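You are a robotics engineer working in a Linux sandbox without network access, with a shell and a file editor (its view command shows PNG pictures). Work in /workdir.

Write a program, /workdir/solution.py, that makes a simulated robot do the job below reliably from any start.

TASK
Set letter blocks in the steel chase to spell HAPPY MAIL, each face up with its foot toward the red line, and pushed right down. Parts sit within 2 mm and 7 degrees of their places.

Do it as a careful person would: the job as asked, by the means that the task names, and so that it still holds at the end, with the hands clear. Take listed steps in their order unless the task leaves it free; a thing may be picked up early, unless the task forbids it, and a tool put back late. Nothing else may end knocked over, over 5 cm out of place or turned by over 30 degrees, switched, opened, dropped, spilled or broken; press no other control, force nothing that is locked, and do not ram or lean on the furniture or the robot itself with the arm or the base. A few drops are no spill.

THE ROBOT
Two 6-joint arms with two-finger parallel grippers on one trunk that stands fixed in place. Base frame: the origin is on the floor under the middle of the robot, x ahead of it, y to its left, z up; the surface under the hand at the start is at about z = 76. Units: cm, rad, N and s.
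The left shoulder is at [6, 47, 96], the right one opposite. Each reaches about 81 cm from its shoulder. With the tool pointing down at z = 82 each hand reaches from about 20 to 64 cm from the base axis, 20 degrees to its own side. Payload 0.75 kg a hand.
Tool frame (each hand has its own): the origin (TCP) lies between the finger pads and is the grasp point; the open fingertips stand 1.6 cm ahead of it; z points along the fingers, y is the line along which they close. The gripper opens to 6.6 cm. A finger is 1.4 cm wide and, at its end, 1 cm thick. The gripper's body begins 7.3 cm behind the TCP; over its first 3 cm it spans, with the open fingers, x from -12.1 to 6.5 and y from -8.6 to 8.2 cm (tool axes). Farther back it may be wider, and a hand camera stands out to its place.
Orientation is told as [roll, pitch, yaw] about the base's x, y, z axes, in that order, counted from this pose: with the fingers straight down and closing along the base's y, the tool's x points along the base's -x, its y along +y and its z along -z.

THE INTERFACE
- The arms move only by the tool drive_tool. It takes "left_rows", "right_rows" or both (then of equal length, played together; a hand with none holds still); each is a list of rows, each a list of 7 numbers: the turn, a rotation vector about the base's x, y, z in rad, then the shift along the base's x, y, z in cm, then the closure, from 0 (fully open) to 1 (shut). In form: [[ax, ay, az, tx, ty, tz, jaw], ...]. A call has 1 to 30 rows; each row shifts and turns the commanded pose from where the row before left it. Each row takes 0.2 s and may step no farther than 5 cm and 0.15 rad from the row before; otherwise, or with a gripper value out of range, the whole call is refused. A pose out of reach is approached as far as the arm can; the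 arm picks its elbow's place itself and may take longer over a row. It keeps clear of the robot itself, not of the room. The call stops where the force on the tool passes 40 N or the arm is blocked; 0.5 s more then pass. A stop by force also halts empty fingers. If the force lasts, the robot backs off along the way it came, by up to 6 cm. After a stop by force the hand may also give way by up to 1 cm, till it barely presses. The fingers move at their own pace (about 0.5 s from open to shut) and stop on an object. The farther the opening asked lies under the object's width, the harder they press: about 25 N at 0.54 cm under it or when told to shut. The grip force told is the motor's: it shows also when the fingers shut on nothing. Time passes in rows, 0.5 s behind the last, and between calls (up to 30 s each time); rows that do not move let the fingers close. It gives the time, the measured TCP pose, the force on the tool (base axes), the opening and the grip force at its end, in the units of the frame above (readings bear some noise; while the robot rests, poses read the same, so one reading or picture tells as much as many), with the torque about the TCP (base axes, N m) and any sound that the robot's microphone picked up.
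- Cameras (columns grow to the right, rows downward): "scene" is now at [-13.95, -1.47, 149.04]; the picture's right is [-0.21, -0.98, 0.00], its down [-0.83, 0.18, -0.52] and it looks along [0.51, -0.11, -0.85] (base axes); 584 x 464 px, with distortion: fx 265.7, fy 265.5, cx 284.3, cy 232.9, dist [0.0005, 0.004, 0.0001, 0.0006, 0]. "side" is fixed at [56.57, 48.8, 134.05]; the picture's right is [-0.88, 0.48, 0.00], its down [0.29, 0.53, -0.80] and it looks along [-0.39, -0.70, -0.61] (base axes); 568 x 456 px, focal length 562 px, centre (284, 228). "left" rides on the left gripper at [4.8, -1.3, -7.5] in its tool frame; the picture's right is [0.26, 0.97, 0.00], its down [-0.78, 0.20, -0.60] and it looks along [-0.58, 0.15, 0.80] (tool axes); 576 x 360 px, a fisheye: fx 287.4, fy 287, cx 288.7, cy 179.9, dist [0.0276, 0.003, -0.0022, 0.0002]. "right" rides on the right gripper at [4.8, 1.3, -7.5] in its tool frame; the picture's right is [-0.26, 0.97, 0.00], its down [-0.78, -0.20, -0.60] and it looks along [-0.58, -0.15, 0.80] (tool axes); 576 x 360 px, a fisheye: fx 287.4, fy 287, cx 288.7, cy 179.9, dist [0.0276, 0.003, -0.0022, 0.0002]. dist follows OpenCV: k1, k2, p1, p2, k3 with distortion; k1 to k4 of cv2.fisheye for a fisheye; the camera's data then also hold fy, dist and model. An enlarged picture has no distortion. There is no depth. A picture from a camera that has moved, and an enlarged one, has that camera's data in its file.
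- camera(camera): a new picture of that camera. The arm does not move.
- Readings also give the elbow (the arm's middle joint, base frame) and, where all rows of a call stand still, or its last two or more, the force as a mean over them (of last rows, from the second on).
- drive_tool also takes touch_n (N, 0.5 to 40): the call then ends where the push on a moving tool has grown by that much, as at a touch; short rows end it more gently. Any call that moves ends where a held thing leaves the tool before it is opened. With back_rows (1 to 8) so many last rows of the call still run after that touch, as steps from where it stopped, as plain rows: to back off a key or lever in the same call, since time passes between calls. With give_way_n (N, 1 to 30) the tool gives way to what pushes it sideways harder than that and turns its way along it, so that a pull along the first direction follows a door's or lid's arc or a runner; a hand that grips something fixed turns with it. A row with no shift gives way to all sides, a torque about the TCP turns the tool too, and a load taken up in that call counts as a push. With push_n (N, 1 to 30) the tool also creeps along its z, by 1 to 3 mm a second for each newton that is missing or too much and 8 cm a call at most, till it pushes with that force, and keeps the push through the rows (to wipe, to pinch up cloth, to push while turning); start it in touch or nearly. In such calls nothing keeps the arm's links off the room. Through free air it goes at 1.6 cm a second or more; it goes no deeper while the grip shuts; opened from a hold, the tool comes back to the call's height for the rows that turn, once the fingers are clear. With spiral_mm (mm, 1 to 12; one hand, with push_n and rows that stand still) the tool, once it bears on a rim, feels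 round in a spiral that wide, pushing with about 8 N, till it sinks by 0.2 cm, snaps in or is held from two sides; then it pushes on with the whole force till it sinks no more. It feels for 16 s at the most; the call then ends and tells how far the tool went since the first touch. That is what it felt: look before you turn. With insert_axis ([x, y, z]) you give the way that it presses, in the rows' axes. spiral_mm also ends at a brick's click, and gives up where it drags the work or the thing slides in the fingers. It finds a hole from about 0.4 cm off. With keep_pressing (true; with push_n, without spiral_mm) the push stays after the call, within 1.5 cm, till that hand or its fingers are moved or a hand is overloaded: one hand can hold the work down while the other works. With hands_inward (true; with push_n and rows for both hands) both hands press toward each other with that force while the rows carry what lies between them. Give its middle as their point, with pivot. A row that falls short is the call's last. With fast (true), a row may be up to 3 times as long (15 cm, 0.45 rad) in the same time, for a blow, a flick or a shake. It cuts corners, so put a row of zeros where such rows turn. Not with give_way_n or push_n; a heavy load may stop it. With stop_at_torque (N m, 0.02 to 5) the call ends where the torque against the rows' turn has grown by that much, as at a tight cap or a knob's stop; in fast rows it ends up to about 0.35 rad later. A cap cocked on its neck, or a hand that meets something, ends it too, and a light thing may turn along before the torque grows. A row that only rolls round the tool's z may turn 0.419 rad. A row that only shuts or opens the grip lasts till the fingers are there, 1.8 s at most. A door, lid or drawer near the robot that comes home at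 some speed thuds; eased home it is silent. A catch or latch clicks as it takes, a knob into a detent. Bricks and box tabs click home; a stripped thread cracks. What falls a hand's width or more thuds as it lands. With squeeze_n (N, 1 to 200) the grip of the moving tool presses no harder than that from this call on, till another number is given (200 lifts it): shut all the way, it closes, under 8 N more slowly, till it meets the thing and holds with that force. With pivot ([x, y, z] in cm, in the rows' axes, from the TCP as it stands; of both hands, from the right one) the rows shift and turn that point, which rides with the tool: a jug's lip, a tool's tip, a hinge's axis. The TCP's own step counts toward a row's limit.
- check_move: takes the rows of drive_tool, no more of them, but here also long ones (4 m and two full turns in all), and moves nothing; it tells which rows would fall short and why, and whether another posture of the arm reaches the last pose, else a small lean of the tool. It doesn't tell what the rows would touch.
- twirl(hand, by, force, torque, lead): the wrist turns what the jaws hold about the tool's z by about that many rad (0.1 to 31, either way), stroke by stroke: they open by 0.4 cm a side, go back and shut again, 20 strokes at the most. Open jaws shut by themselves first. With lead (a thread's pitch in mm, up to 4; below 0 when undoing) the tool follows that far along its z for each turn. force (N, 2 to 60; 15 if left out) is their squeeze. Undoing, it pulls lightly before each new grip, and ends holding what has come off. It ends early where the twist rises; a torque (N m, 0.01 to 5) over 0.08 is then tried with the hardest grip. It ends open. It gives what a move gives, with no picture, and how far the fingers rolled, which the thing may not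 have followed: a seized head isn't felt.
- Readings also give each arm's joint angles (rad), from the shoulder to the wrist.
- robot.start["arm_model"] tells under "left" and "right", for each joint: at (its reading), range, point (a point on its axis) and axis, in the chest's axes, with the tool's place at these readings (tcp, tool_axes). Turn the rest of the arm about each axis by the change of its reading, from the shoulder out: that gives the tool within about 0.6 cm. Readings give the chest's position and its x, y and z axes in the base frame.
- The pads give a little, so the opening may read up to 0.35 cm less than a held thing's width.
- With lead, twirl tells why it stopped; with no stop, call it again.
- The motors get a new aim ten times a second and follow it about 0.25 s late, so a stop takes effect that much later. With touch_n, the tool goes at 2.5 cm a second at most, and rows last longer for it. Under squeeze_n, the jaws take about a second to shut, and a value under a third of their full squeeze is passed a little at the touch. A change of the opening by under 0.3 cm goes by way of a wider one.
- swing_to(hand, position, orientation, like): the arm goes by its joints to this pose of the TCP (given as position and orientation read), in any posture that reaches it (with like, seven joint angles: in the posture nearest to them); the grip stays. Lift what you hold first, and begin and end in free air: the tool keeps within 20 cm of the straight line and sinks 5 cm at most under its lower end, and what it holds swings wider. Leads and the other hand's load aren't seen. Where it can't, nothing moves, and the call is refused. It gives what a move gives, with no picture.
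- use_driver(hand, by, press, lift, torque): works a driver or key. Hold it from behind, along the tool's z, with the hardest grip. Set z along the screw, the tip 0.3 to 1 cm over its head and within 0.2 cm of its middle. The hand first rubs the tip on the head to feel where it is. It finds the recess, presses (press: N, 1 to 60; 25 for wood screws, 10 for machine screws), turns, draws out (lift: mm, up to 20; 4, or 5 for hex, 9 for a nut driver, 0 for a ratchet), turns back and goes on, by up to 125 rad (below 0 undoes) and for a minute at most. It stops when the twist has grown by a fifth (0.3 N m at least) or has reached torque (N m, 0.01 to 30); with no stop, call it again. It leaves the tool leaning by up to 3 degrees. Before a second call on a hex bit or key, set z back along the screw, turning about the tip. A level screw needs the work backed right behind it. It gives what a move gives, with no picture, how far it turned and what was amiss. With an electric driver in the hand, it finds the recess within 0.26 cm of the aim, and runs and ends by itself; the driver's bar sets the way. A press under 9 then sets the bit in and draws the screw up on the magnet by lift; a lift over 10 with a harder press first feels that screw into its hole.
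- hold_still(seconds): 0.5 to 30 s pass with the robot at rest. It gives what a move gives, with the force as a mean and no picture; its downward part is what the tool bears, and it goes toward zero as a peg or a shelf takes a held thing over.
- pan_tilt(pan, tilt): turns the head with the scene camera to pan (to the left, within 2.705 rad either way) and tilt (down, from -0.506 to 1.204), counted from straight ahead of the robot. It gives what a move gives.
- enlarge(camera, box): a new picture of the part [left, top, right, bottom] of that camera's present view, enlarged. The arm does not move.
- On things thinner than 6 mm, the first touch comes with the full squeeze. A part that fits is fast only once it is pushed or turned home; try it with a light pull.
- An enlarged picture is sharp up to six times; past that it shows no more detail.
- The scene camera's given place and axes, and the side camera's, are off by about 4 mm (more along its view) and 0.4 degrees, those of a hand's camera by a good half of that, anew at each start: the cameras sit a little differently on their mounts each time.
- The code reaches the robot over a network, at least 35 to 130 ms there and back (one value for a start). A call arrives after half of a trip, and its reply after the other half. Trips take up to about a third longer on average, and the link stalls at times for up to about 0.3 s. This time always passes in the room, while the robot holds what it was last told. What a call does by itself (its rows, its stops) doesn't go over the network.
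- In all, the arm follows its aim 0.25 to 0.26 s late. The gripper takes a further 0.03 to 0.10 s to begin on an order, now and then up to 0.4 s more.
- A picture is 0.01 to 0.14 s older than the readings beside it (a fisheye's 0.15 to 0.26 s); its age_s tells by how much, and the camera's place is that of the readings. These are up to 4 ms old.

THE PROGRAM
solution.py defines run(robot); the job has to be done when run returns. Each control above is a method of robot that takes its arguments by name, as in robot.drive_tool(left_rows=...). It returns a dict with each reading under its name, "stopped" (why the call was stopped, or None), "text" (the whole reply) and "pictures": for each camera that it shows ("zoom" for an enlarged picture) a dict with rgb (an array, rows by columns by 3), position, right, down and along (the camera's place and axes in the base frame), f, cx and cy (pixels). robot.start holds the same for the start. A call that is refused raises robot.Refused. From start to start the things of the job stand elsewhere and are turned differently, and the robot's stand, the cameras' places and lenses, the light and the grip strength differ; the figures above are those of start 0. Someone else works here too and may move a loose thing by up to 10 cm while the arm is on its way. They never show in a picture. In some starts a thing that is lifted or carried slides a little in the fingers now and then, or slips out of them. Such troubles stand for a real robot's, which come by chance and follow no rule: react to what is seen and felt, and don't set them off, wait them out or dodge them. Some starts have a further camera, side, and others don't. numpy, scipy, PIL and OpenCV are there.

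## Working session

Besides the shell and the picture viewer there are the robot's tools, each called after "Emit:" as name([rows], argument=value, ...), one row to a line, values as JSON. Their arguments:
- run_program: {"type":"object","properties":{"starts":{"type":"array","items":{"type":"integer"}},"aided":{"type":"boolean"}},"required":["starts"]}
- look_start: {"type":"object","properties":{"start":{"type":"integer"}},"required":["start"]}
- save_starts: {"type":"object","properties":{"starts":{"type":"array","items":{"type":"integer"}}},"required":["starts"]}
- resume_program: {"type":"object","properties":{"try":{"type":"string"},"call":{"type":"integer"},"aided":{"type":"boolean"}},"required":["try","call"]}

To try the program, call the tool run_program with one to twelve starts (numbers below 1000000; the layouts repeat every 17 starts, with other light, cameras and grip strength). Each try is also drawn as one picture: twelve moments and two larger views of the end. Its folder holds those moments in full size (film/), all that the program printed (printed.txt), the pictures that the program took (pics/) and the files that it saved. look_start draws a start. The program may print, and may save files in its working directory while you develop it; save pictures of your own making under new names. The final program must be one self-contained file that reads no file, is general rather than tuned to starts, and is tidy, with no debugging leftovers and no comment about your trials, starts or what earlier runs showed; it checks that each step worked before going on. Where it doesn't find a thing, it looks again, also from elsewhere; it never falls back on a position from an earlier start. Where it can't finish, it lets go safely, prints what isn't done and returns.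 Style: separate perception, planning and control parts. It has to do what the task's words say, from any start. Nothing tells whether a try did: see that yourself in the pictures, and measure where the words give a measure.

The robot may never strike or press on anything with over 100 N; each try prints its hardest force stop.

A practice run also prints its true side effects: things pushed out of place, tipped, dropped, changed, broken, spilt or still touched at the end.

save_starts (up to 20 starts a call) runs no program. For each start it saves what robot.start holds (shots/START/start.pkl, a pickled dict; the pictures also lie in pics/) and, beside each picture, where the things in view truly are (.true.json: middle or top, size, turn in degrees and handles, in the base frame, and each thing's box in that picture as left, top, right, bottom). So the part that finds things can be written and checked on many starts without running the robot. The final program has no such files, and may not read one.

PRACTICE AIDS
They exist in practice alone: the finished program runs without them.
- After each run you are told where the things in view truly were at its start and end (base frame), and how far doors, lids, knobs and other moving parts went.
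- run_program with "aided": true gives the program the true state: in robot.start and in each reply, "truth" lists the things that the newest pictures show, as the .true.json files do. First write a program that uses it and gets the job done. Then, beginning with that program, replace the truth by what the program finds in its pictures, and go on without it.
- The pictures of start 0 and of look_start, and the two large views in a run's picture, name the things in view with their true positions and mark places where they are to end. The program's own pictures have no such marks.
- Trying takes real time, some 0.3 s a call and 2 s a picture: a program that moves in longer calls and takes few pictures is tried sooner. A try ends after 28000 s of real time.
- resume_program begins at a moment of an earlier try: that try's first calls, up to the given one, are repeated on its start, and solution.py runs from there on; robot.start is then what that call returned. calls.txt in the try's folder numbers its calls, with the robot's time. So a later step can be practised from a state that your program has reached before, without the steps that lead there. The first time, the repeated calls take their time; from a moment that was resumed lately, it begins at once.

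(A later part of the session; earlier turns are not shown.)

View /workdir/pics/scenes0.png

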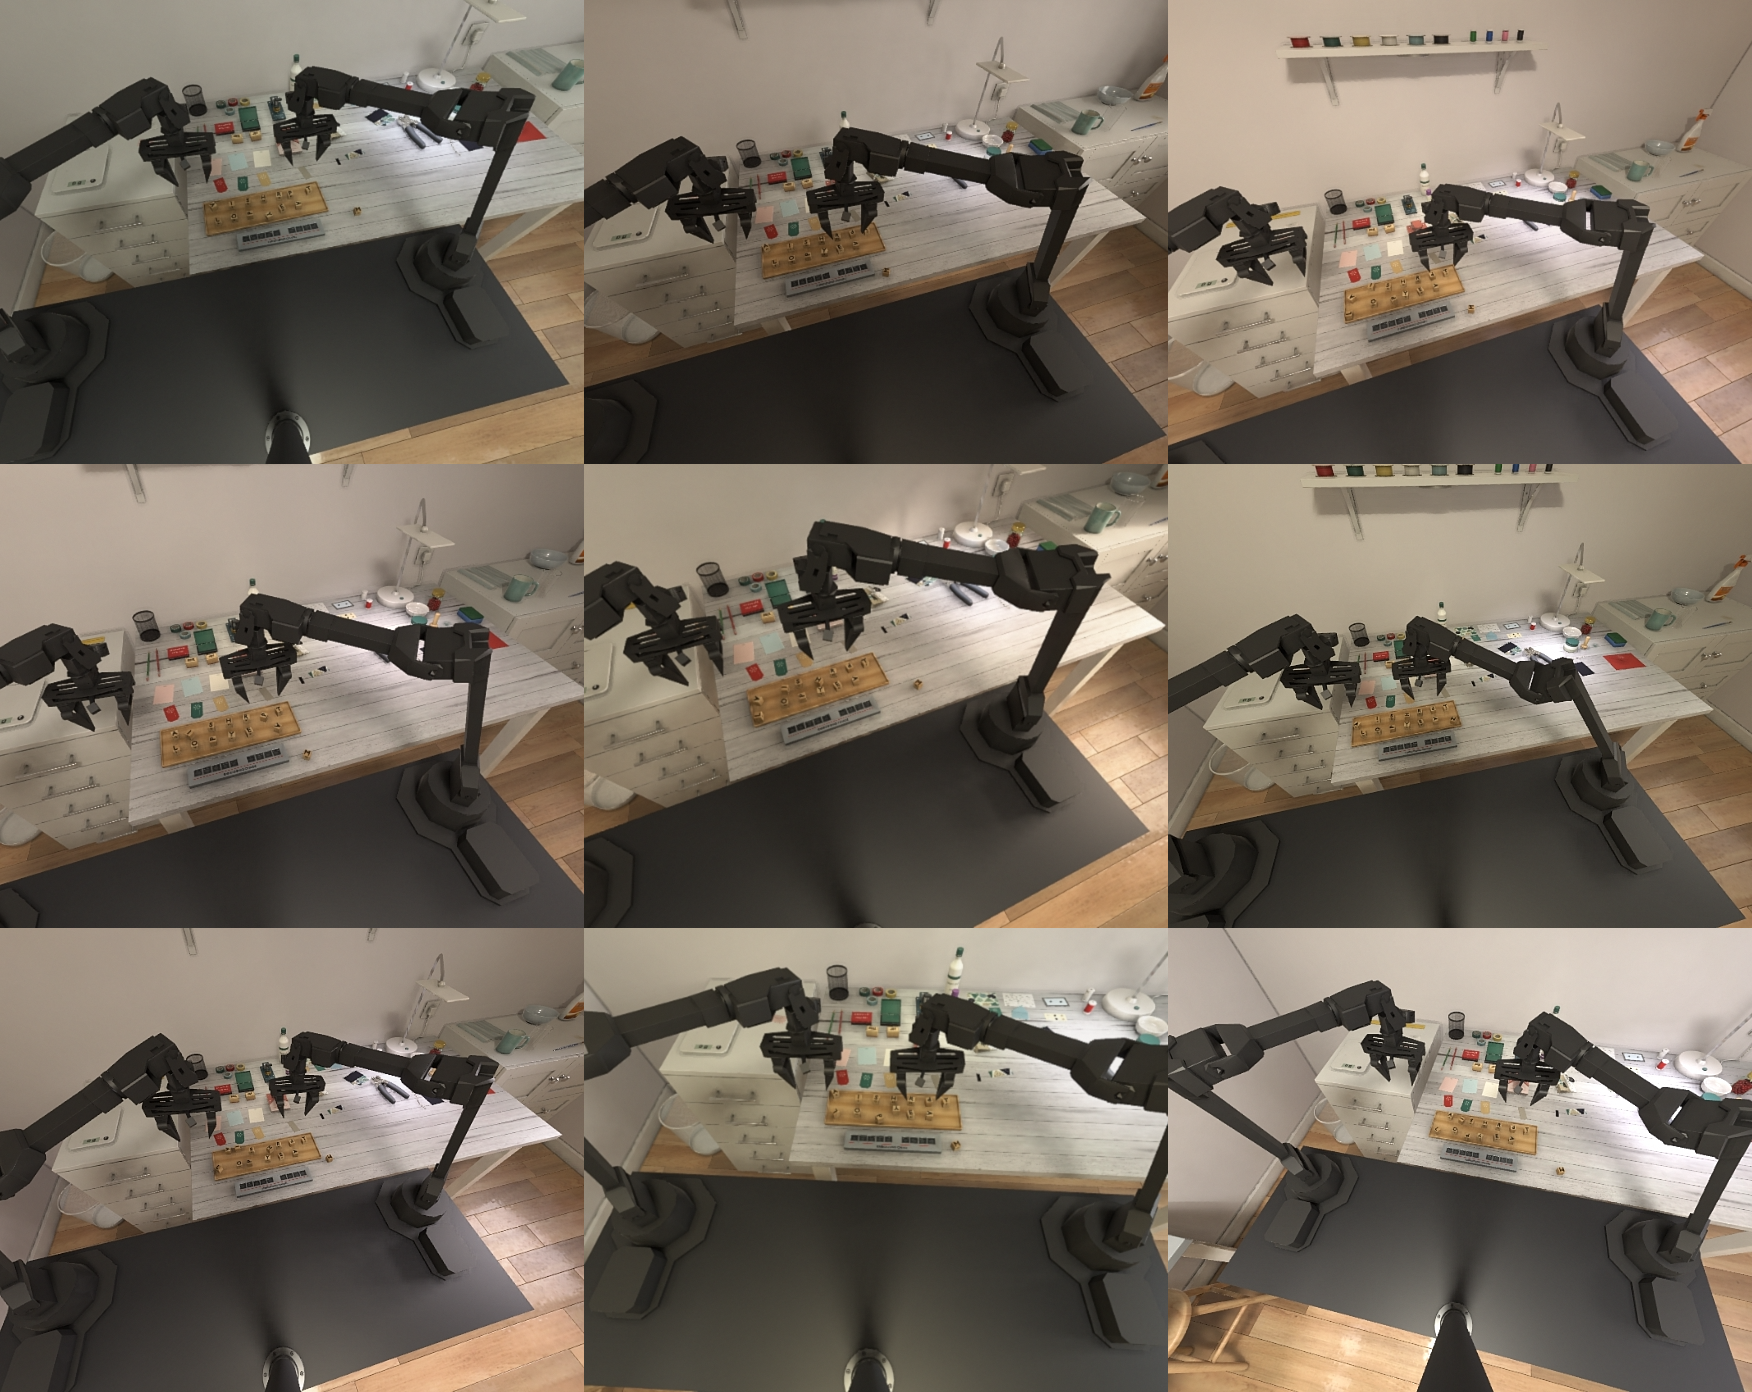

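View /workdir/pics/scenes1.png

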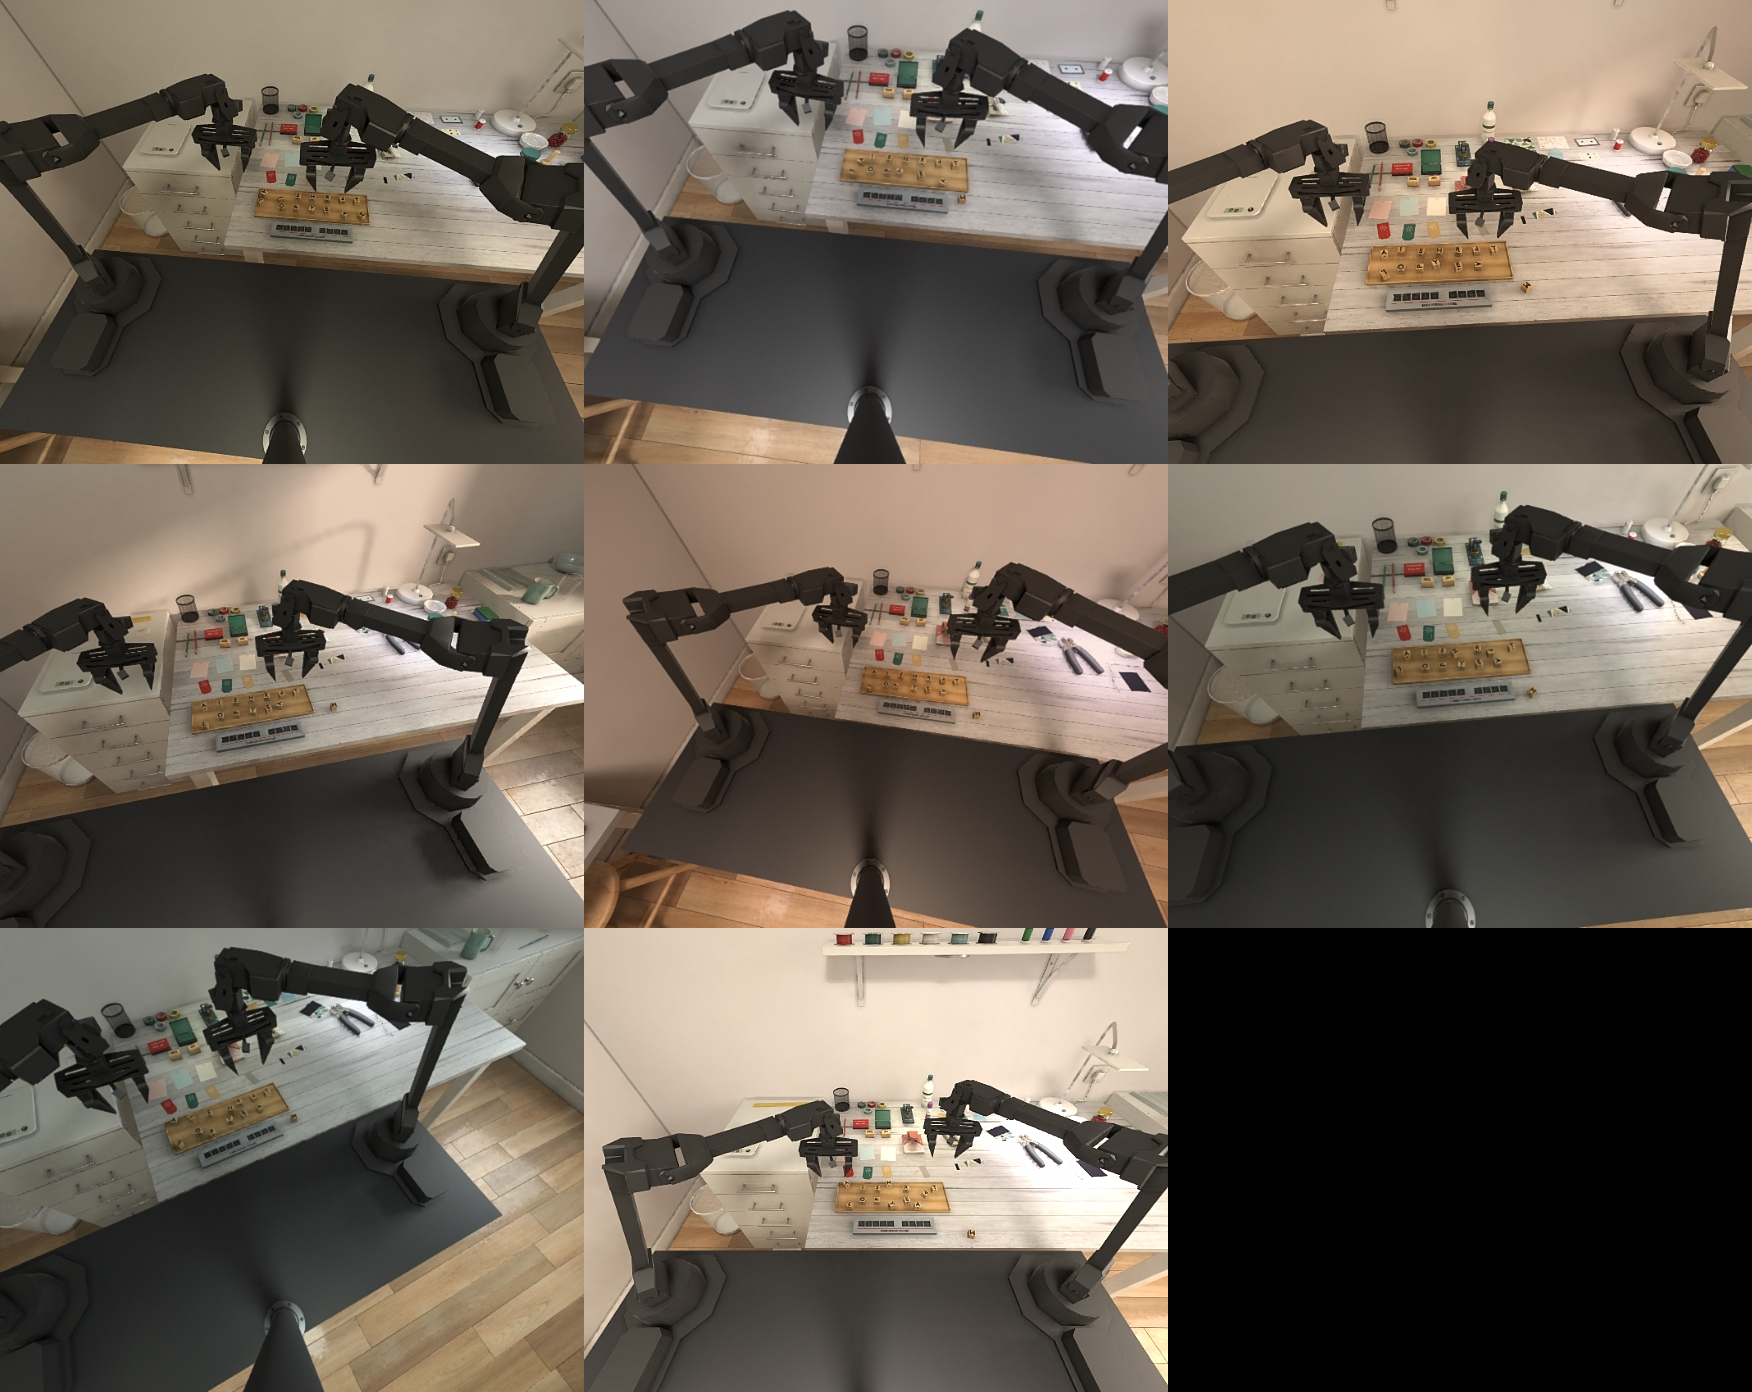

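View /workdir/runs/002_start1/pics/000_side.png

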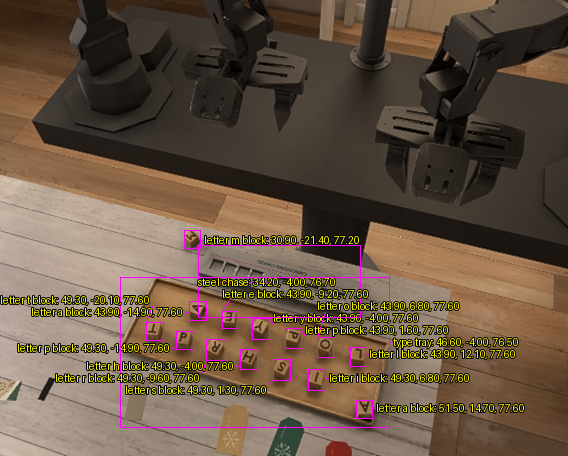

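```bash
cd /workdir; cat > solution.py <<'E'
import numpy as np, pickle, time
def run(robot):
    log=[]
    def show(tag,r):
        print(tag, r['text'].replace('\n',' | '), list(r.get('pictures',{})), r['stopped'])
        log.append((tag,r))
    print([m for m in dir(robot) if not m.startswith('_')])
    s=robot.start
    print(s.keys())
    r=robot.enlarge(camera='scene',box=[230,200,330,270]); show('z',r)
    r=robot.enlarge(camera='scene',box=[195,170,345,260]); show('z',r)
    p=np.array(s['right_position'])
    def go(t,jaw=0,n=None):
        nonlocal p
        d=np.array(t)-p
        n=n or int(np.ceil(np.linalg.norm(d)/2.5))
        r=robot.drive_tool(right_rows=[[0,0,0,*(d/n),jaw]]*n)
        p=np.array(t,float)
        show('go %s'%(t,),r)
        return r
    r=robot.drive_tool(left_rows=[[0,0,0,0,2,1,0]]*8); show('left',r)
    go([30,-9,92])
    r=robot.camera(camera='right'); show('cam',r)
    go([29.2,-9,84])
    r=robot.camera(camera='right'); show('cam',r)
    r=robot.enlarge(camera='right',box=[188,30,388,180]); show('z',r)
    go([29.2,-3,81],jaw=0.65)
    r=robot.camera(camera='right'); show('cam',r)
    r=robot.enlarge(camera='right',box=[188,30,388,180]); show('z',r)
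    go([29.2,-3,84],jaw=0.5)
    go([38.5,-0.6,83],jaw=0.5)
    r=robot.camera(camera='right'); show('cam',r)
    r=robot.enlarge(camera='right',box=[188,30,388,180]); show('z',r)
    pickle.dump(log,open('log.pkl','wb'))
E
```

```text
(no output)
```

Emit:
run_program(starts=[0], aided=true)

```text
start 0: the program ran to its end; ended at 10 s after 15 calls; force stops 0; side effects: none; picture: runs/003_start0/film.png
truly, at the start (base frame, cm): letter h block middle [44.0, -6.0, 77.6], turned -94.0 degrees; letter a block middle [39.0, -17.0, 77.6], turned 175.0 degrees; letter p block middle [38.5, -0.6, 77.6], turned -1.0 degrees; letter p block middle [43.9, -15.4, 77.6], turned -89.0 degrees; letter y block middle [36.6, -6.6, 77.6], turned -162.0 degrees; letter m block middle [32.6, -35.7, 77.2], turned -93.0 degrees; letter a block middle [44.5, 11.0, 77.6], turned -151.0 degrees; letter i block middle [43.7, 4.9, 77.6], turned -88.0 degrees; letter l block middle [38.1, 9.9, 77.6], turned -81.0 degrees; letter e block middle [38.8, -11.4, 77.6], turned -76.0 degrees; letter t block middle [44.5, -22.1, 77.6], turned -79.0 degrees; letter r block middle [44.2, -11.5, 77.6], turned -99.0 degrees; steel chase middle [29.2, -9.0, 76.7], turned -90.0 degrees; type tray middle [41.3, -6.1, 76.5], turned -88.0 degrees; letter o block middle [38.3, 4.6, 77.6], turned -93.0 degrees; letter s block middle [43.9, -0.7, 77.6], turned -99.0 degrees
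truly, at the end (base frame, cm): letter h block middle [44.0, -6.0, 77.6], turned -94.0 degrees; letter a block middle [39.0, -17.0, 77.6], turned 175.0 degrees; letter p block middle [38.5, -0.6, 77.6], turned -1.0 degrees; letter p block middle [43.9, -15.4, 77.6], turned -89.0 degrees; letter y block middle [36.6, -6.6, 77.6], turned -162.0 degrees; letter m block middle [32.6, -35.7, 77.2], turned -93.0 degrees; letter a block middle [44.5, 11.0, 77.6], turned -151.0 degrees; letter i block middle [43.7, 4.9, 77.6], turned -88.0 degrees; letter l block middle [38.1, 9.9, 77.6], turned -81.0 degrees; letter s block middle [43.9, -0.7, 77.6], turned -99.0 degrees; letter o block middle [38.3, 4.6, 77.6], turned -93.0 degrees; type tray middle [41.3, -6.1, 76.5], turned -88.0 degrees; letter e block middle [38.8, -11.4, 77.6], turned -76.0 degrees; letter r block middle [44.2, -11.5, 77.6], turned -99.0 degrees; steel chase middle [29.2, -9.0, 76.7], turned -90.0 degrees; gift tag middle [54.0, 0.0, 76.0], turned -5.0 degrees
 angles: [0.627, -0.019, 0.0, 1.45, 0.005, 1.73, 0.627] | left_elbow: [10.13, 44.06, 126.03] | right_position: [29.08, -3.63, 81.21] | right_orientation: [-0.009, 0.0, 0.0] | right_force: [-6.3, -11.3, 1.3] | right_moment: [0.25, -0.05, -0.01] | right_opening: 2.32 | right_gripper_force: 0.1 | right_joint angles: [1.084, 0.665, 0.0, 1.421, -0.005, 1.065, 1.084] | right_elbow: [17.02, -26.63, 115.99] | right joints allow a turn about the tool's z of: [1.92, -4.014] | chest position: [-0.01, -0.0, 96.01] | chest axes: [[1.0, 0.0, 0.0], [0.0, 1.0, 0.0], [0.0, 0.0, 1.0]] | head pan, tilt: [-0.215, 1.019] [] None
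cam taken ['right'] None
z 2.53 times; it has an f, cx and cy of its own ['zoom'] None
go [29.2, -3, 84] time_s: 8.3 | left_position: [34.04, 26.62, 110.34] | left_orientation: [0.007, 0.018, 0.0] | left_force: [6.6, -5.6, 2.5] | left_moment: [-0.03, -0.16, 0.07] | left_opening: 6.59 | left_gripper_force: 0.1 | left_joint angles: [0.627, -0.021, 0.0, 1.45, 0.005, 1.731, 0.627] | left_elbow: [10.13, 44.06, 126.03] | right_position: [28.9, -3.82, 82.22] | right_orientation: [-0.042, 0.019, -0.002] | right_force: [0.2, -1.8, -5.0] | right_moment: [0.22, -0.17, 0.05] | right_opening: 3.29 | right_gripper_force: 0.1 | right_joint angles: [1.084, 0.663, 0.0, 1.386, -0.002, 1.14, 1.084] | right_elbow: [16.73, -26.32, 116.02] | right joints allow a turn about the tool's z of: [1.92, -4.014] | chest position: [-0.01, -0.0, 96.01] | chest axes: [[1.0, 0.0, 0.0], [0.0, 1.0, 0.0], [0.0, 0.0, 1.0]] | head pan, tilt: [-0.215, 1.019] [] None
go [38.5, -0.6, 83] time_s: 9.7 | left_position: [34.03, 26.63, 110.34] | left_orientation: [0.007, 0.018, 0.0] | left_force: [5.6, -5.2, 2.1] | left_moment: [-0.05, -0.18, -0.01] | left_opening: 6.59 | left_gripper_force: 0.0 | left_joint angles: [0.627, -0.021, 0.0, 1.45, 0.005, 1.731, 0.627] | left_elbow: [10.13, 44.06, 126.03] | right_position: [38.19, -0.94, 82.92] | right_orientation: [-0.009, 0.003, 0.0] | right_force: [-11.2, -15.2, -0.1] | right_moment: [0.11, -0.14, 0.04] | right_opening: 3.29 | right_gripper_force: 0.1 | right_joint angles: [0.962, 0.902, 0.0, 0.906, 0.0, 1.344, 0.962] | right_elbow: [21.5, -24.54, 110.03] | right joints allow a turn about the tool's z of: [2.094, -4.014] | chest position: [-0.01, -0.0, 96.01] | chest axes: [[1.0, 0.0, 0.0], [0.0, 1.0, 0.0], [0.0, 0.0, 1.0]] | head pan, tilt: [-0.215, 1.019] [] None
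cam taken ['right'] None
z 2.53 times; it has an f, cx and cy of its own ['zoom'] None
```

```bash
cd /workdir; ls runs/003_start0 runs/003_start0/*/; cat runs/003_start0/calls.txt | cut -c1-200; head -c 2500 runs/003_start0/printed.txt
```

```text
runs/003_start0:
calls.txt
film
film.png
log.pkl
pics
printed.txt
solution.py

runs/003_start0/film/:
00_0s.png
01_0s.png
02_0s.png
03_6s.png
04_6s.png
05_6s.png
06_6s.png
07_6s.png
08_6s.png
09_10s.png
10_10s.png
11_10s.png

runs/003_start0/pics/:
000_left.json
000_left.png
000_right.json
000_right.png
000_scene.json
000_scene.png
000_side.json
000_side.png
001_zoom.json
001_zoom.png
002_zoom.json
002_zoom.png
005_right.json
005_right.png
008_right.json
008_right.png
009_zoom.json
009_zoom.png
011_right.json
011_right.png
012_zoom.json
012_zoom.png
015_right.json
015_right.png
016_zoom.json
016_zoom.png
1 0.1 s enlarge
2 0.2 s enlarge
3 2.3 s drive_tool
4 4.1 s drive_tool
5 4.1 s camera
6 5.5 s drive_tool
7 5.5 s camera
8 5.6 s enlarge
9 6.8 s drive_tool
10 6.8 s camera
11 6.8 s enlarge
12 8.3 s drive_tool
13 9.7 s drive_tool
14 9.7 s camera
15 9.8 s enlarge
['Refused', 'start']
dict_keys(['stopped', 'text', 'time_s', 'left_position', 'left_orientation', 'left_force', 'left_moment', 'left_opening', 'left_gripper_force', 'left_joint angles', 'left_elbow', 'right_position', 'right_orientation', 'right_force', 'right_moment', 'right_opening', 'right_gripper_force', 'right_joint angles', 'right_elbow', 'chest position', 'chest axes', 'head pan, tilt', 'truth', 'pictures', 'arm_model'])
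z 5.84 times; it has an f, cx and cy of its own ['zoom'] None
z 3.89 times; it has an f, cx and cy of its own ['zoom'] None
left time_s: 2.3 | left_position: [34.11, 26.43, 110.33] | left_orientation: [0.007, 0.016, 0.0] | left_force: [6.2, -6.0, 4.2] | left_moment: [-0.1, -0.29, 0.05] | left_opening: 6.59 | left_gripper_force: 0.0 | left_joint angles: [0.63, -0.016, 0.0, 1.445, 0.003, 1.73, 0.628] | left_elbow: [10.52, 43.76, 125.93] | right_position: [38.0, -17.38, 99.32] | right_orientation: [-0.009, 0.01, 0.002] | right_force: [-3.4, -3.0, -1.6] | right_moment: [0.11, -0.21, 0.0] | right_opening: 6.59 | right_gripper_force: 0.1 | right_joint angles: [0.747, 0.284, 0.0, 1.415, 0.0, 1.456, 0.744] | right_elbow: [16.24, -37.52, 123.16] | left joints allow a turn about the tool's z of: [3.665, -2.443] | chest position: [-0.01, -0.0, 96.01] | chest axes: [[1.0, 0.0, 0.0], [0.0, 1.0, 0.0], [0.0, 0.0, 1.0]] | head pan, tilt: [-0.215, 1.019] [] None
go [30, -9, 92] time_s: 4.1 | left_position: [34.09, 26.56, 110.36] | left_orientation: [0.007, 0.018, 0.0] | left_force: [9.3, -6.7, 3.9] | left_moment: [-0.04, -0.21, 0.03] | left_opening: 6.59 | left_gripper_force: 0.1 | left_joint angles: [0.627, -0.019, 0.0, 1.449, 0.005, 1.73, 0.627] | left_elbow: [10.52, 43.76, 125.93] | right_position: [30.2, -9.03, 92.66] | right_orientation: [0.0, 0.0, 0.003] | right_force: [1.7, 2.1, 5.1] | right_moment: [-0.22, 0.08, 0.05] | right_opening: 6.59 | right_gripper_force: 0.1 | right_joint angles: [1.004, 0.374, 0.0, 1.508, 0.0, 1.262, 1.0] | right_elbow: [14.98, -33.35, 121.77] | right joints allow a turn about the tool's z of: [1.92, -4.014] | chest position: [-0.01, -0.0, 96.01] | chest axes: [[1.0, 0.0, 0.0], [0.0, 1.0, 0.0], [0.0, 0.0, 1.0]] | head pan, tilt: [-0.215, 1.019] [] None
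cam taken ['right'] None
go [29.2, -9, 84] time_s: 5.5 | left_position: [34.07, 26.58, 110.36] | left_orientation: [0.007, 0.018, 0.0] | left_force: [8.1, -5.7, 4.0] | left_moment: [-0.05, -0.21, 0.02] | left_opening: 6.59 | left_gripper_force: 0.0 | left_joint angles
```

View /workdir/runs/003_start0/film.png

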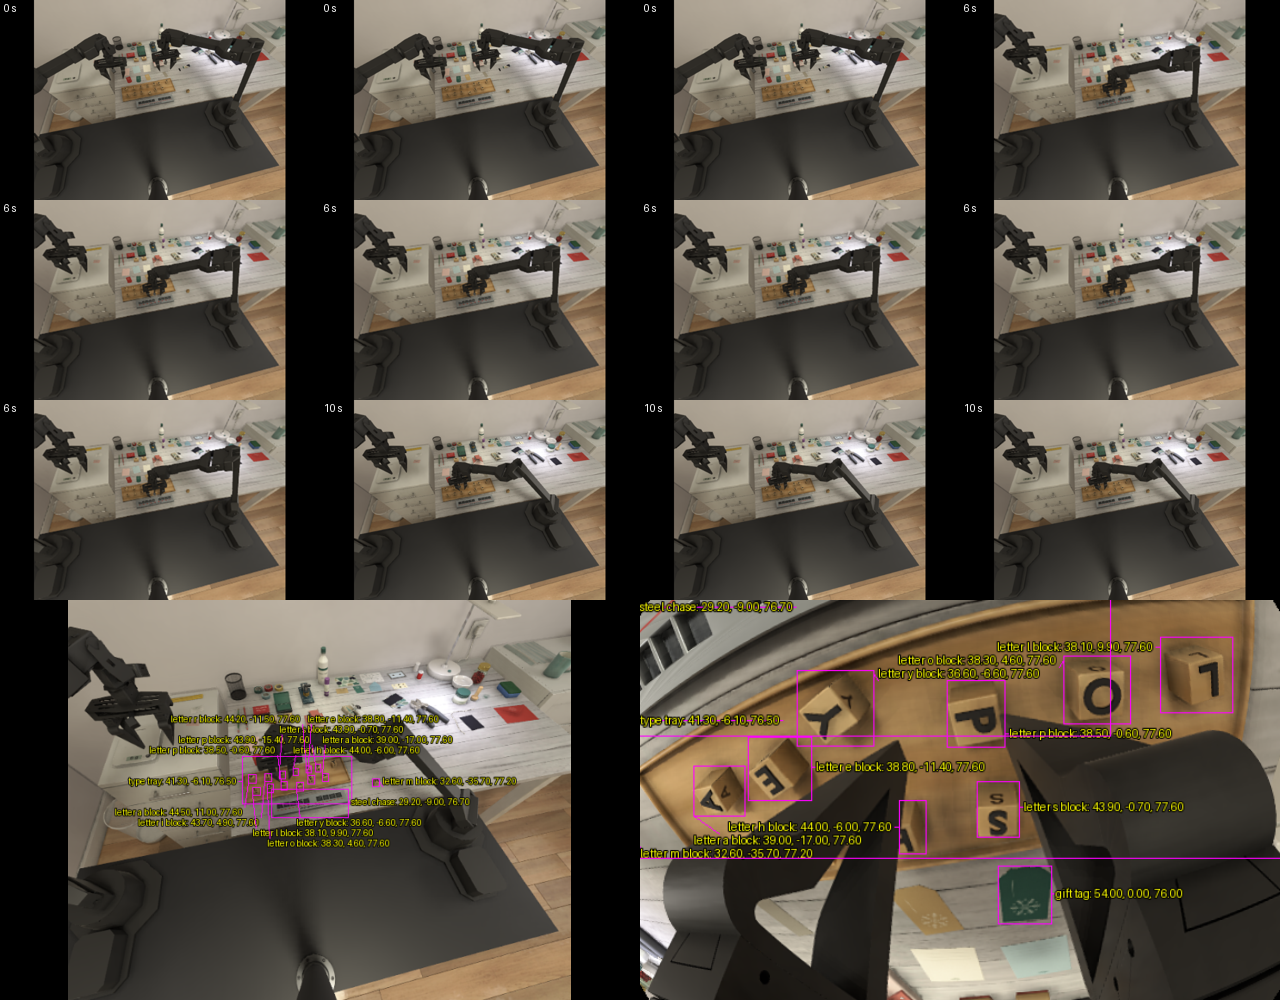

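```bash
cd /workdir; cat > mont.py <<'E'
import sys
from PIL import Image, ImageDraw
out=sys.argv[1]; cols=int(sys.argv[2]); fs=sys.argv[3:]
ims=[Image.open(f).convert('RGB') for f in fs]
w=max(i.size[0] for i in ims); h=max(i.size[1] for i in ims)
rows=(len(ims)+cols-1)//cols
W=Image.new('RGB',(w*cols,h*rows))
for j,i in enumerate(ims):
    W.paste(i,((j%cols)*w,(j//cols)*h)); ImageDraw.Draw(W).text(((j%cols)*w+3,(j//cols)*h+3),fs[j].split('/')[-1],fill=(255,255,0))
W.save(out); print(W.size)
E
cd runs/003_start0/pics; python3 /workdir/mont.py /workdir/pics/m.png 3 001_zoom.png 002_zoom.png 005_right.png 008_right.png 009_zoom.png 011_right.png 012_zoom.png 015_right.png 016_zoom.png; cat 001_zoom.json 009_zoom.json 008_right.json
```

```text
(1752, 1728)
{"position": [-13.95, -1.47, 149.04], "right": [-0.2127, -0.9771, 0.0], "down": [-0.8321, 0.1811, -0.5242], "along": [0.5122, -0.1115, -0.8516], "f": 1551.9, "cx": 317.3, "cy": 218.7, "age_s": 0.037}{"position": [24.63, -7.9, 92.29], "right": [0.2525, 0.9676, -0.0002], "down": [0.7767, -0.2026, 0.5965], "along": [0.5771, -0.1508, -0.8026], "f": 726.4, "cx": 289.9, "cy": 503.9, "age_s": 0.226}{"position": [24.64, -7.9, 92.31], "right": [0.2526, 0.9676, -0.0002], "down": [0.7767, -0.2026, 0.5965], "along": [0.5771, -0.1508, -0.8027], "f": 287.4, "cx": 288.7, "cy": 179.9, "fy": 287.0, "dist": [0.0276, 0.003, -0.0022, 0.0002], "model": "fisheye", "age_s": 0.243}
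```

View /workdir/pics/m.png

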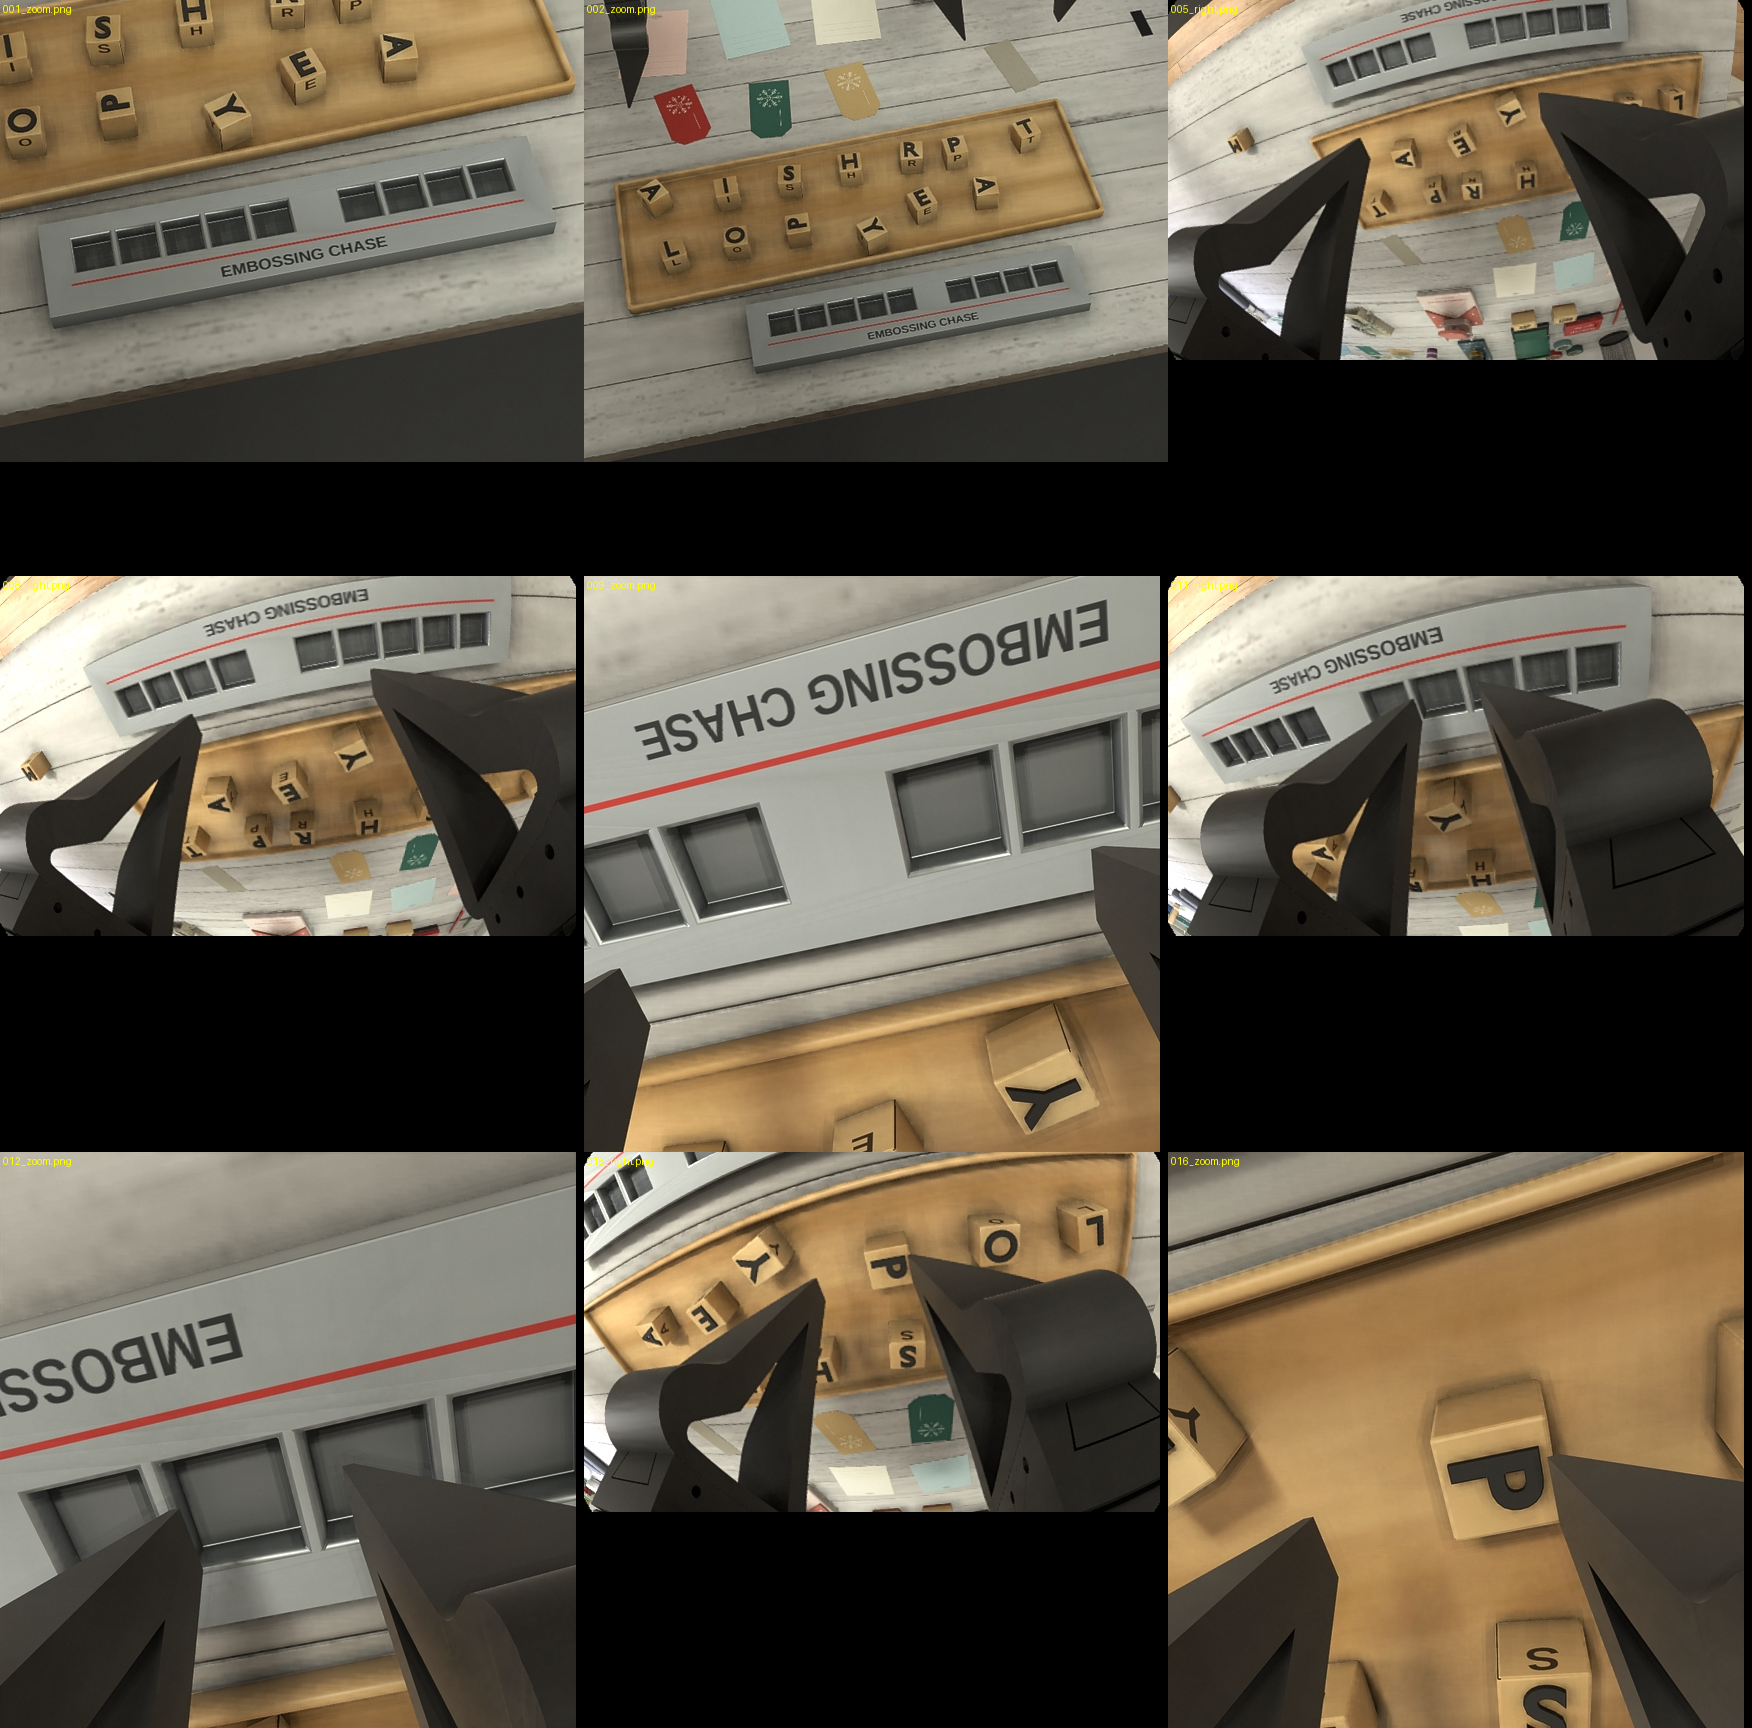

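```bash
mkdir -p /workdir/dev; cd /workdir; cat > dev/kin.py <<'E'
import numpy as np, pickle, time
from scipy.spatial.transform import Rotation as Rot
R0=np.diag([-1.,1,-1])
J6=[0,1,3,4,5,6]
def rv(v): return Rot.from_rotvec(v).as_matrix()
def logr(R): return Rot.from_matrix(R).as_rotvec()
def rpy(o): return Rot.from_euler('xyz',o).as_matrix()@R0
class Kin:
    def __init__(s,start,side):
        m=start['arm_model'][side]
        C=np.array(start['chest axes'],float).T; c=np.array(start['chest position'],float)
        s.q0=np.array(m['at'])[J6]; s.rng=np.array(m['range'])[J6]
        s.pt=np.array(m['point'])[J6]@C.T+c
        s.ax=np.array(m['axis'])[J6]@C.T; s.ax/=np.linalg.norm(s.ax,axis=1)[:,None]
        s.p0=C@np.array(m['tcp'])+c
        s.R0=Rot.from_matrix(C@np.array(m['tool_axes']).T).as_matrix()
    def fk(s,q,jac=False):
        R=np.eye(3); t=np.zeros(3); A=[];P=[]
        for i in range(6):
            A.append(R@s.ax[i]); P.append(R@s.pt[i]+t)
            Ri=rv(s.ax[i]*(q[i]-s.q0[i]))
            t=t+R@(s.pt[i]-Ri@s.pt[i]); R=R@Ri
        p=R@s.p0+t; Rt=R@s.R0
        if not jac: return p,Rt
        A=np.array(A);P=np.array(P)
        return p,Rt,np.vstack([np.cross(A,p-P).T,A.T])
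    def ik(s,p,R,q):
        q=np.array(q,float)
        for _ in range(60):
            pp,RR,J=s.fk(q,True)
            e=np.r_[p-pp,logr(R@RR.T)]
            W=np.array([1,1,1,20,20,20.])
            d=np.linalg.solve((J*W[:,None]).T@(J*W[:,None])+1e-3*np.eye(6),(J*W[:,None]).T@(e*W))
            q+=d*min(1,0.3/max(1e-9,np.abs(d).max()))
            if np.abs(d).max()<1e-7: break
        return q
E
cat dev/kin.py > solution.py; cat >> solution.py <<'E'
def run(robot):
    log=[]
    s=robot.start
    K=Kin(s,'right')
    st={'p':np.array(s['right_position']),'R':rpy(s['right_orientation']),'r':s}
    def rec(tag,r):
        st['r']=r
        log.append((tag,st['p'].copy(),st['R'].copy(),{k:v for k,v in r.items() if k not in('pictures','truth')}))
    def go(p,R,jaw=0.5,n=None,tag='',hold=0):
        d=np.array(p)-st['p']; w=logr(R@st['R'].T)
        n=n or int(max(1,np.ceil(np.linalg.norm(d)/2.5),np.ceil(np.linalg.norm(w)/0.12)))
        r=robot.drive_tool(right_rows=[[*(w/n),*(d/n),jaw]]*n+[[0]*6+[jaw]]*hold)
        st['p']=np.array(p,float); st['R']=R
        rec(tag,r)
    rec('start',s)
    robot.drive_tool(left_rows=[[0,0,0,0,2,1,0]]*8)
    go([32,-10,88],rpy([0,0,np.pi/2]),tag='go')
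    for i in range(4): rec('hold',robot.hold_still(seconds=1.0))
    q0=K.ik(st['p'],st['R'],np.array(st['r']['right_joint angles'])[J6])
    q=q0.copy()
    for sg,n in((1,14),(-1,28),(1,14)):
        for i in range(n):
            q=q+sg*0.004
            go(*K.fk(q),n=1,tag='step')
    rng=np.random.default_rng(0)
    for i in range(60):
        q=q0+rng.normal(0,0.025,6)
        go(*K.fk(q),n=int(rng.integers(1,4)) if i%2 else 4,tag='rand') if np.linalg.norm(logr(K.fk(q)[1]@st['R'].T))<0.14 and np.linalg.norm(K.fk(q)[0]-st['p'])<4.9 else None
        if i%4==0:
            rec('hold',robot.hold_still(seconds=0.5));rec('hold',robot.hold_still(seconds=2))
    pickle.dump((log,{k:v for k,v in s.items() if k!='pictures'}),open('log.pkl','wb'))
E
```

```text
(no output)
```

Emit:
run_program(starts=[0,1])

```text
start 0: the program ran to its end; ended at 168 s after 144 calls; force stops 0; side effects: none; picture: runs/004_start0/film.png
truly, at the start (base frame, cm): letter h block middle [44.0, -6.0, 77.6], turned -94.0 degrees; letter a block middle [39.0, -17.0, 77.6], turned 175.0 degrees; letter p block middle [38.5, -0.6, 77.6], turned -1.0 degrees; letter p block middle [43.9, -15.4, 77.6], turned -89.0 degrees; letter y block middle [36.6, -6.6, 77.6], turned -162.0 degrees; letter m block middle [32.6, -35.7, 77.2], turned -93.0 degrees; letter a block middle [44.5, 11.0, 77.6], turned -151.0 degrees; letter i block middle [43.7, 4.9, 77.6], turned -88.0 degrees; letter l block middle [38.1, 9.9, 77.6], turned -81.0 degrees; letter e block middle [38.8, -11.4, 77.6], turned -76.0 degrees; letter t block middle [44.5, -22.1, 77.6], turned -79.0 degrees; letter r block middle [44.2, -11.5, 77.6], turned -99.0 degrees; steel chase middle [29.2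, -9.0, 76.7], turned -90.0 degrees; type tray middle [41.3, -6.1, 76.5], turned -88.0 degrees; letter o block middle [38.3, 4.6, 77.6], turned -93.0 degrees; letter s block middle [43.9, -0.7, 77.6], turned -99.0 degrees
truly, at the end (base frame, cm): letter h block middle [44.0, -6.0, 77.6], turned -94.0 degrees; letter a block middle [39.0, -17.0, 77.6], turned 175.0 degrees; letter p block middle [38.5, -0.6, 77.6], turned -1.0 degrees; letter p block middle [43.9, -15.4, 77.6], turned -89.0 degrees; letter y block middle [36.6, -6.6, 77.6], turned -162.0 degrees; letter m block middle [32.6, -35.7, 77.2], turned -93.0 degrees; letter a block middle [44.5, 11.0, 77.6], turned -151.0 degrees; letter i block middle [43.7, 4.9, 77.6], turned -88.0 degrees; letter l block middle [38.1, 9.9, 77.6], turned -81.0 degrees; letter e block middle [38.8, -11.4, 77.6], turned -76.0 degrees; steel chase middle [29.2, -9.0, 76.7], turned -90.0 degrees; type tray middle [41.3, -6.1, 76.5], turned -88.0 degrees; letter r block middle [44.2, -11.5, 77.6], turned -99.0 degrees; letter s block middle [43.9, -0.7, 77.6], turned -99.0 degrees; letter t block middle [44.5, -22.1, 77.6], turned -79.0 degrees; letter o block middle [38.3, 4.6, 77.6], turned -93.0 degrees

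start 1: the program ran to its end; ended at 170 s after 144 calls; force stops 0; side effects: none; picture: runs/004_start1/film.png
truly, at the start (base frame, cm): letter h block middle [49.3, -4.0, 77.6], turned -95.0 degrees; letter a block middle [43.9, -14.9, 77.6], turned 174.0 degrees; letter p block middle [43.9, 1.6, 77.6], turned -3.0 degrees; letter p block middle [49.3, -14.9, 77.6], turned 99.0 degrees; letter y block middle [43.9, -4.0, 77.6], turned -101.0 degrees; letter m block middle [30.9, -21.4, 77.2], turned -29.0 degrees; letter a block middle [51.5, 14.7, 77.6], turned -72.0 degrees; letter i block middle [49.3, 6.8, 77.6], turned -90.0 degrees; letter l block middle [43.9, 12.1, 77.6], turned -83.0 degrees; steel chase middle [34.2, -4.0, 76.7], turned -90.0 degrees; letter o block middle [43.9, 6.8, 77.6], turned -95.0 degrees; letter e block middle [43.9, -9.2, 77.6], turned -78.0 degrees; type tray middle [46.6, -4.0, 76.5], turned -90.0 degrees; letter r block middle [49.3, -9.6, 77.6], turned -100.0 degrees; letter s block middle [49.3, 1.3, 77.6], turned -101.0 degrees; letter t block middle [49.3, -20.1, 77.6], turned -81.0 degrees
truly, at the end (base frame, cm): letter h block middle [49.3, -4.0, 77.6], turned -95.0 degrees; letter a block middle [43.9, -14.9, 77.6], turned 174.0 degrees; letter p block middle [43.9, 1.6, 77.6], turned -3.0 degrees; letter p block middle [49.3, -14.9, 77.6], turned 99.0 degrees; letter y block middle [43.9, -4.0, 77.6], turned -101.0 degrees; letter m block middle [30.9, -21.4, 77.2], turned -29.0 degrees; letter a block middle [51.5, 14.7, 77.6], turned -72.0 degrees; letter i block middle [49.3, 6.8, 77.6], turned -90.0 degrees; letter l block middle [43.9, 12.1, 77.6], turned -83.0 degrees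; steel chase middle [34.2, -4.0, 76.7], turned -90.0 degrees; letter e block middle [43.9, -9.2, 77.6], turned -78.0 degrees; type tray middle [46.6, -4.0, 76.5], turned -90.0 degrees; letter r block middle [49.3, -9.6, 77.6], turned -100.0 degrees; letter t block middle [49.3, -20.1, 77.6], turned -81.0 degrees; letter s block middle [49.3, 1.3, 77.6], turned -101.0 degrees; letter o block middle [43.9, 6.8, 77.6], turned -95.0 degrees
```

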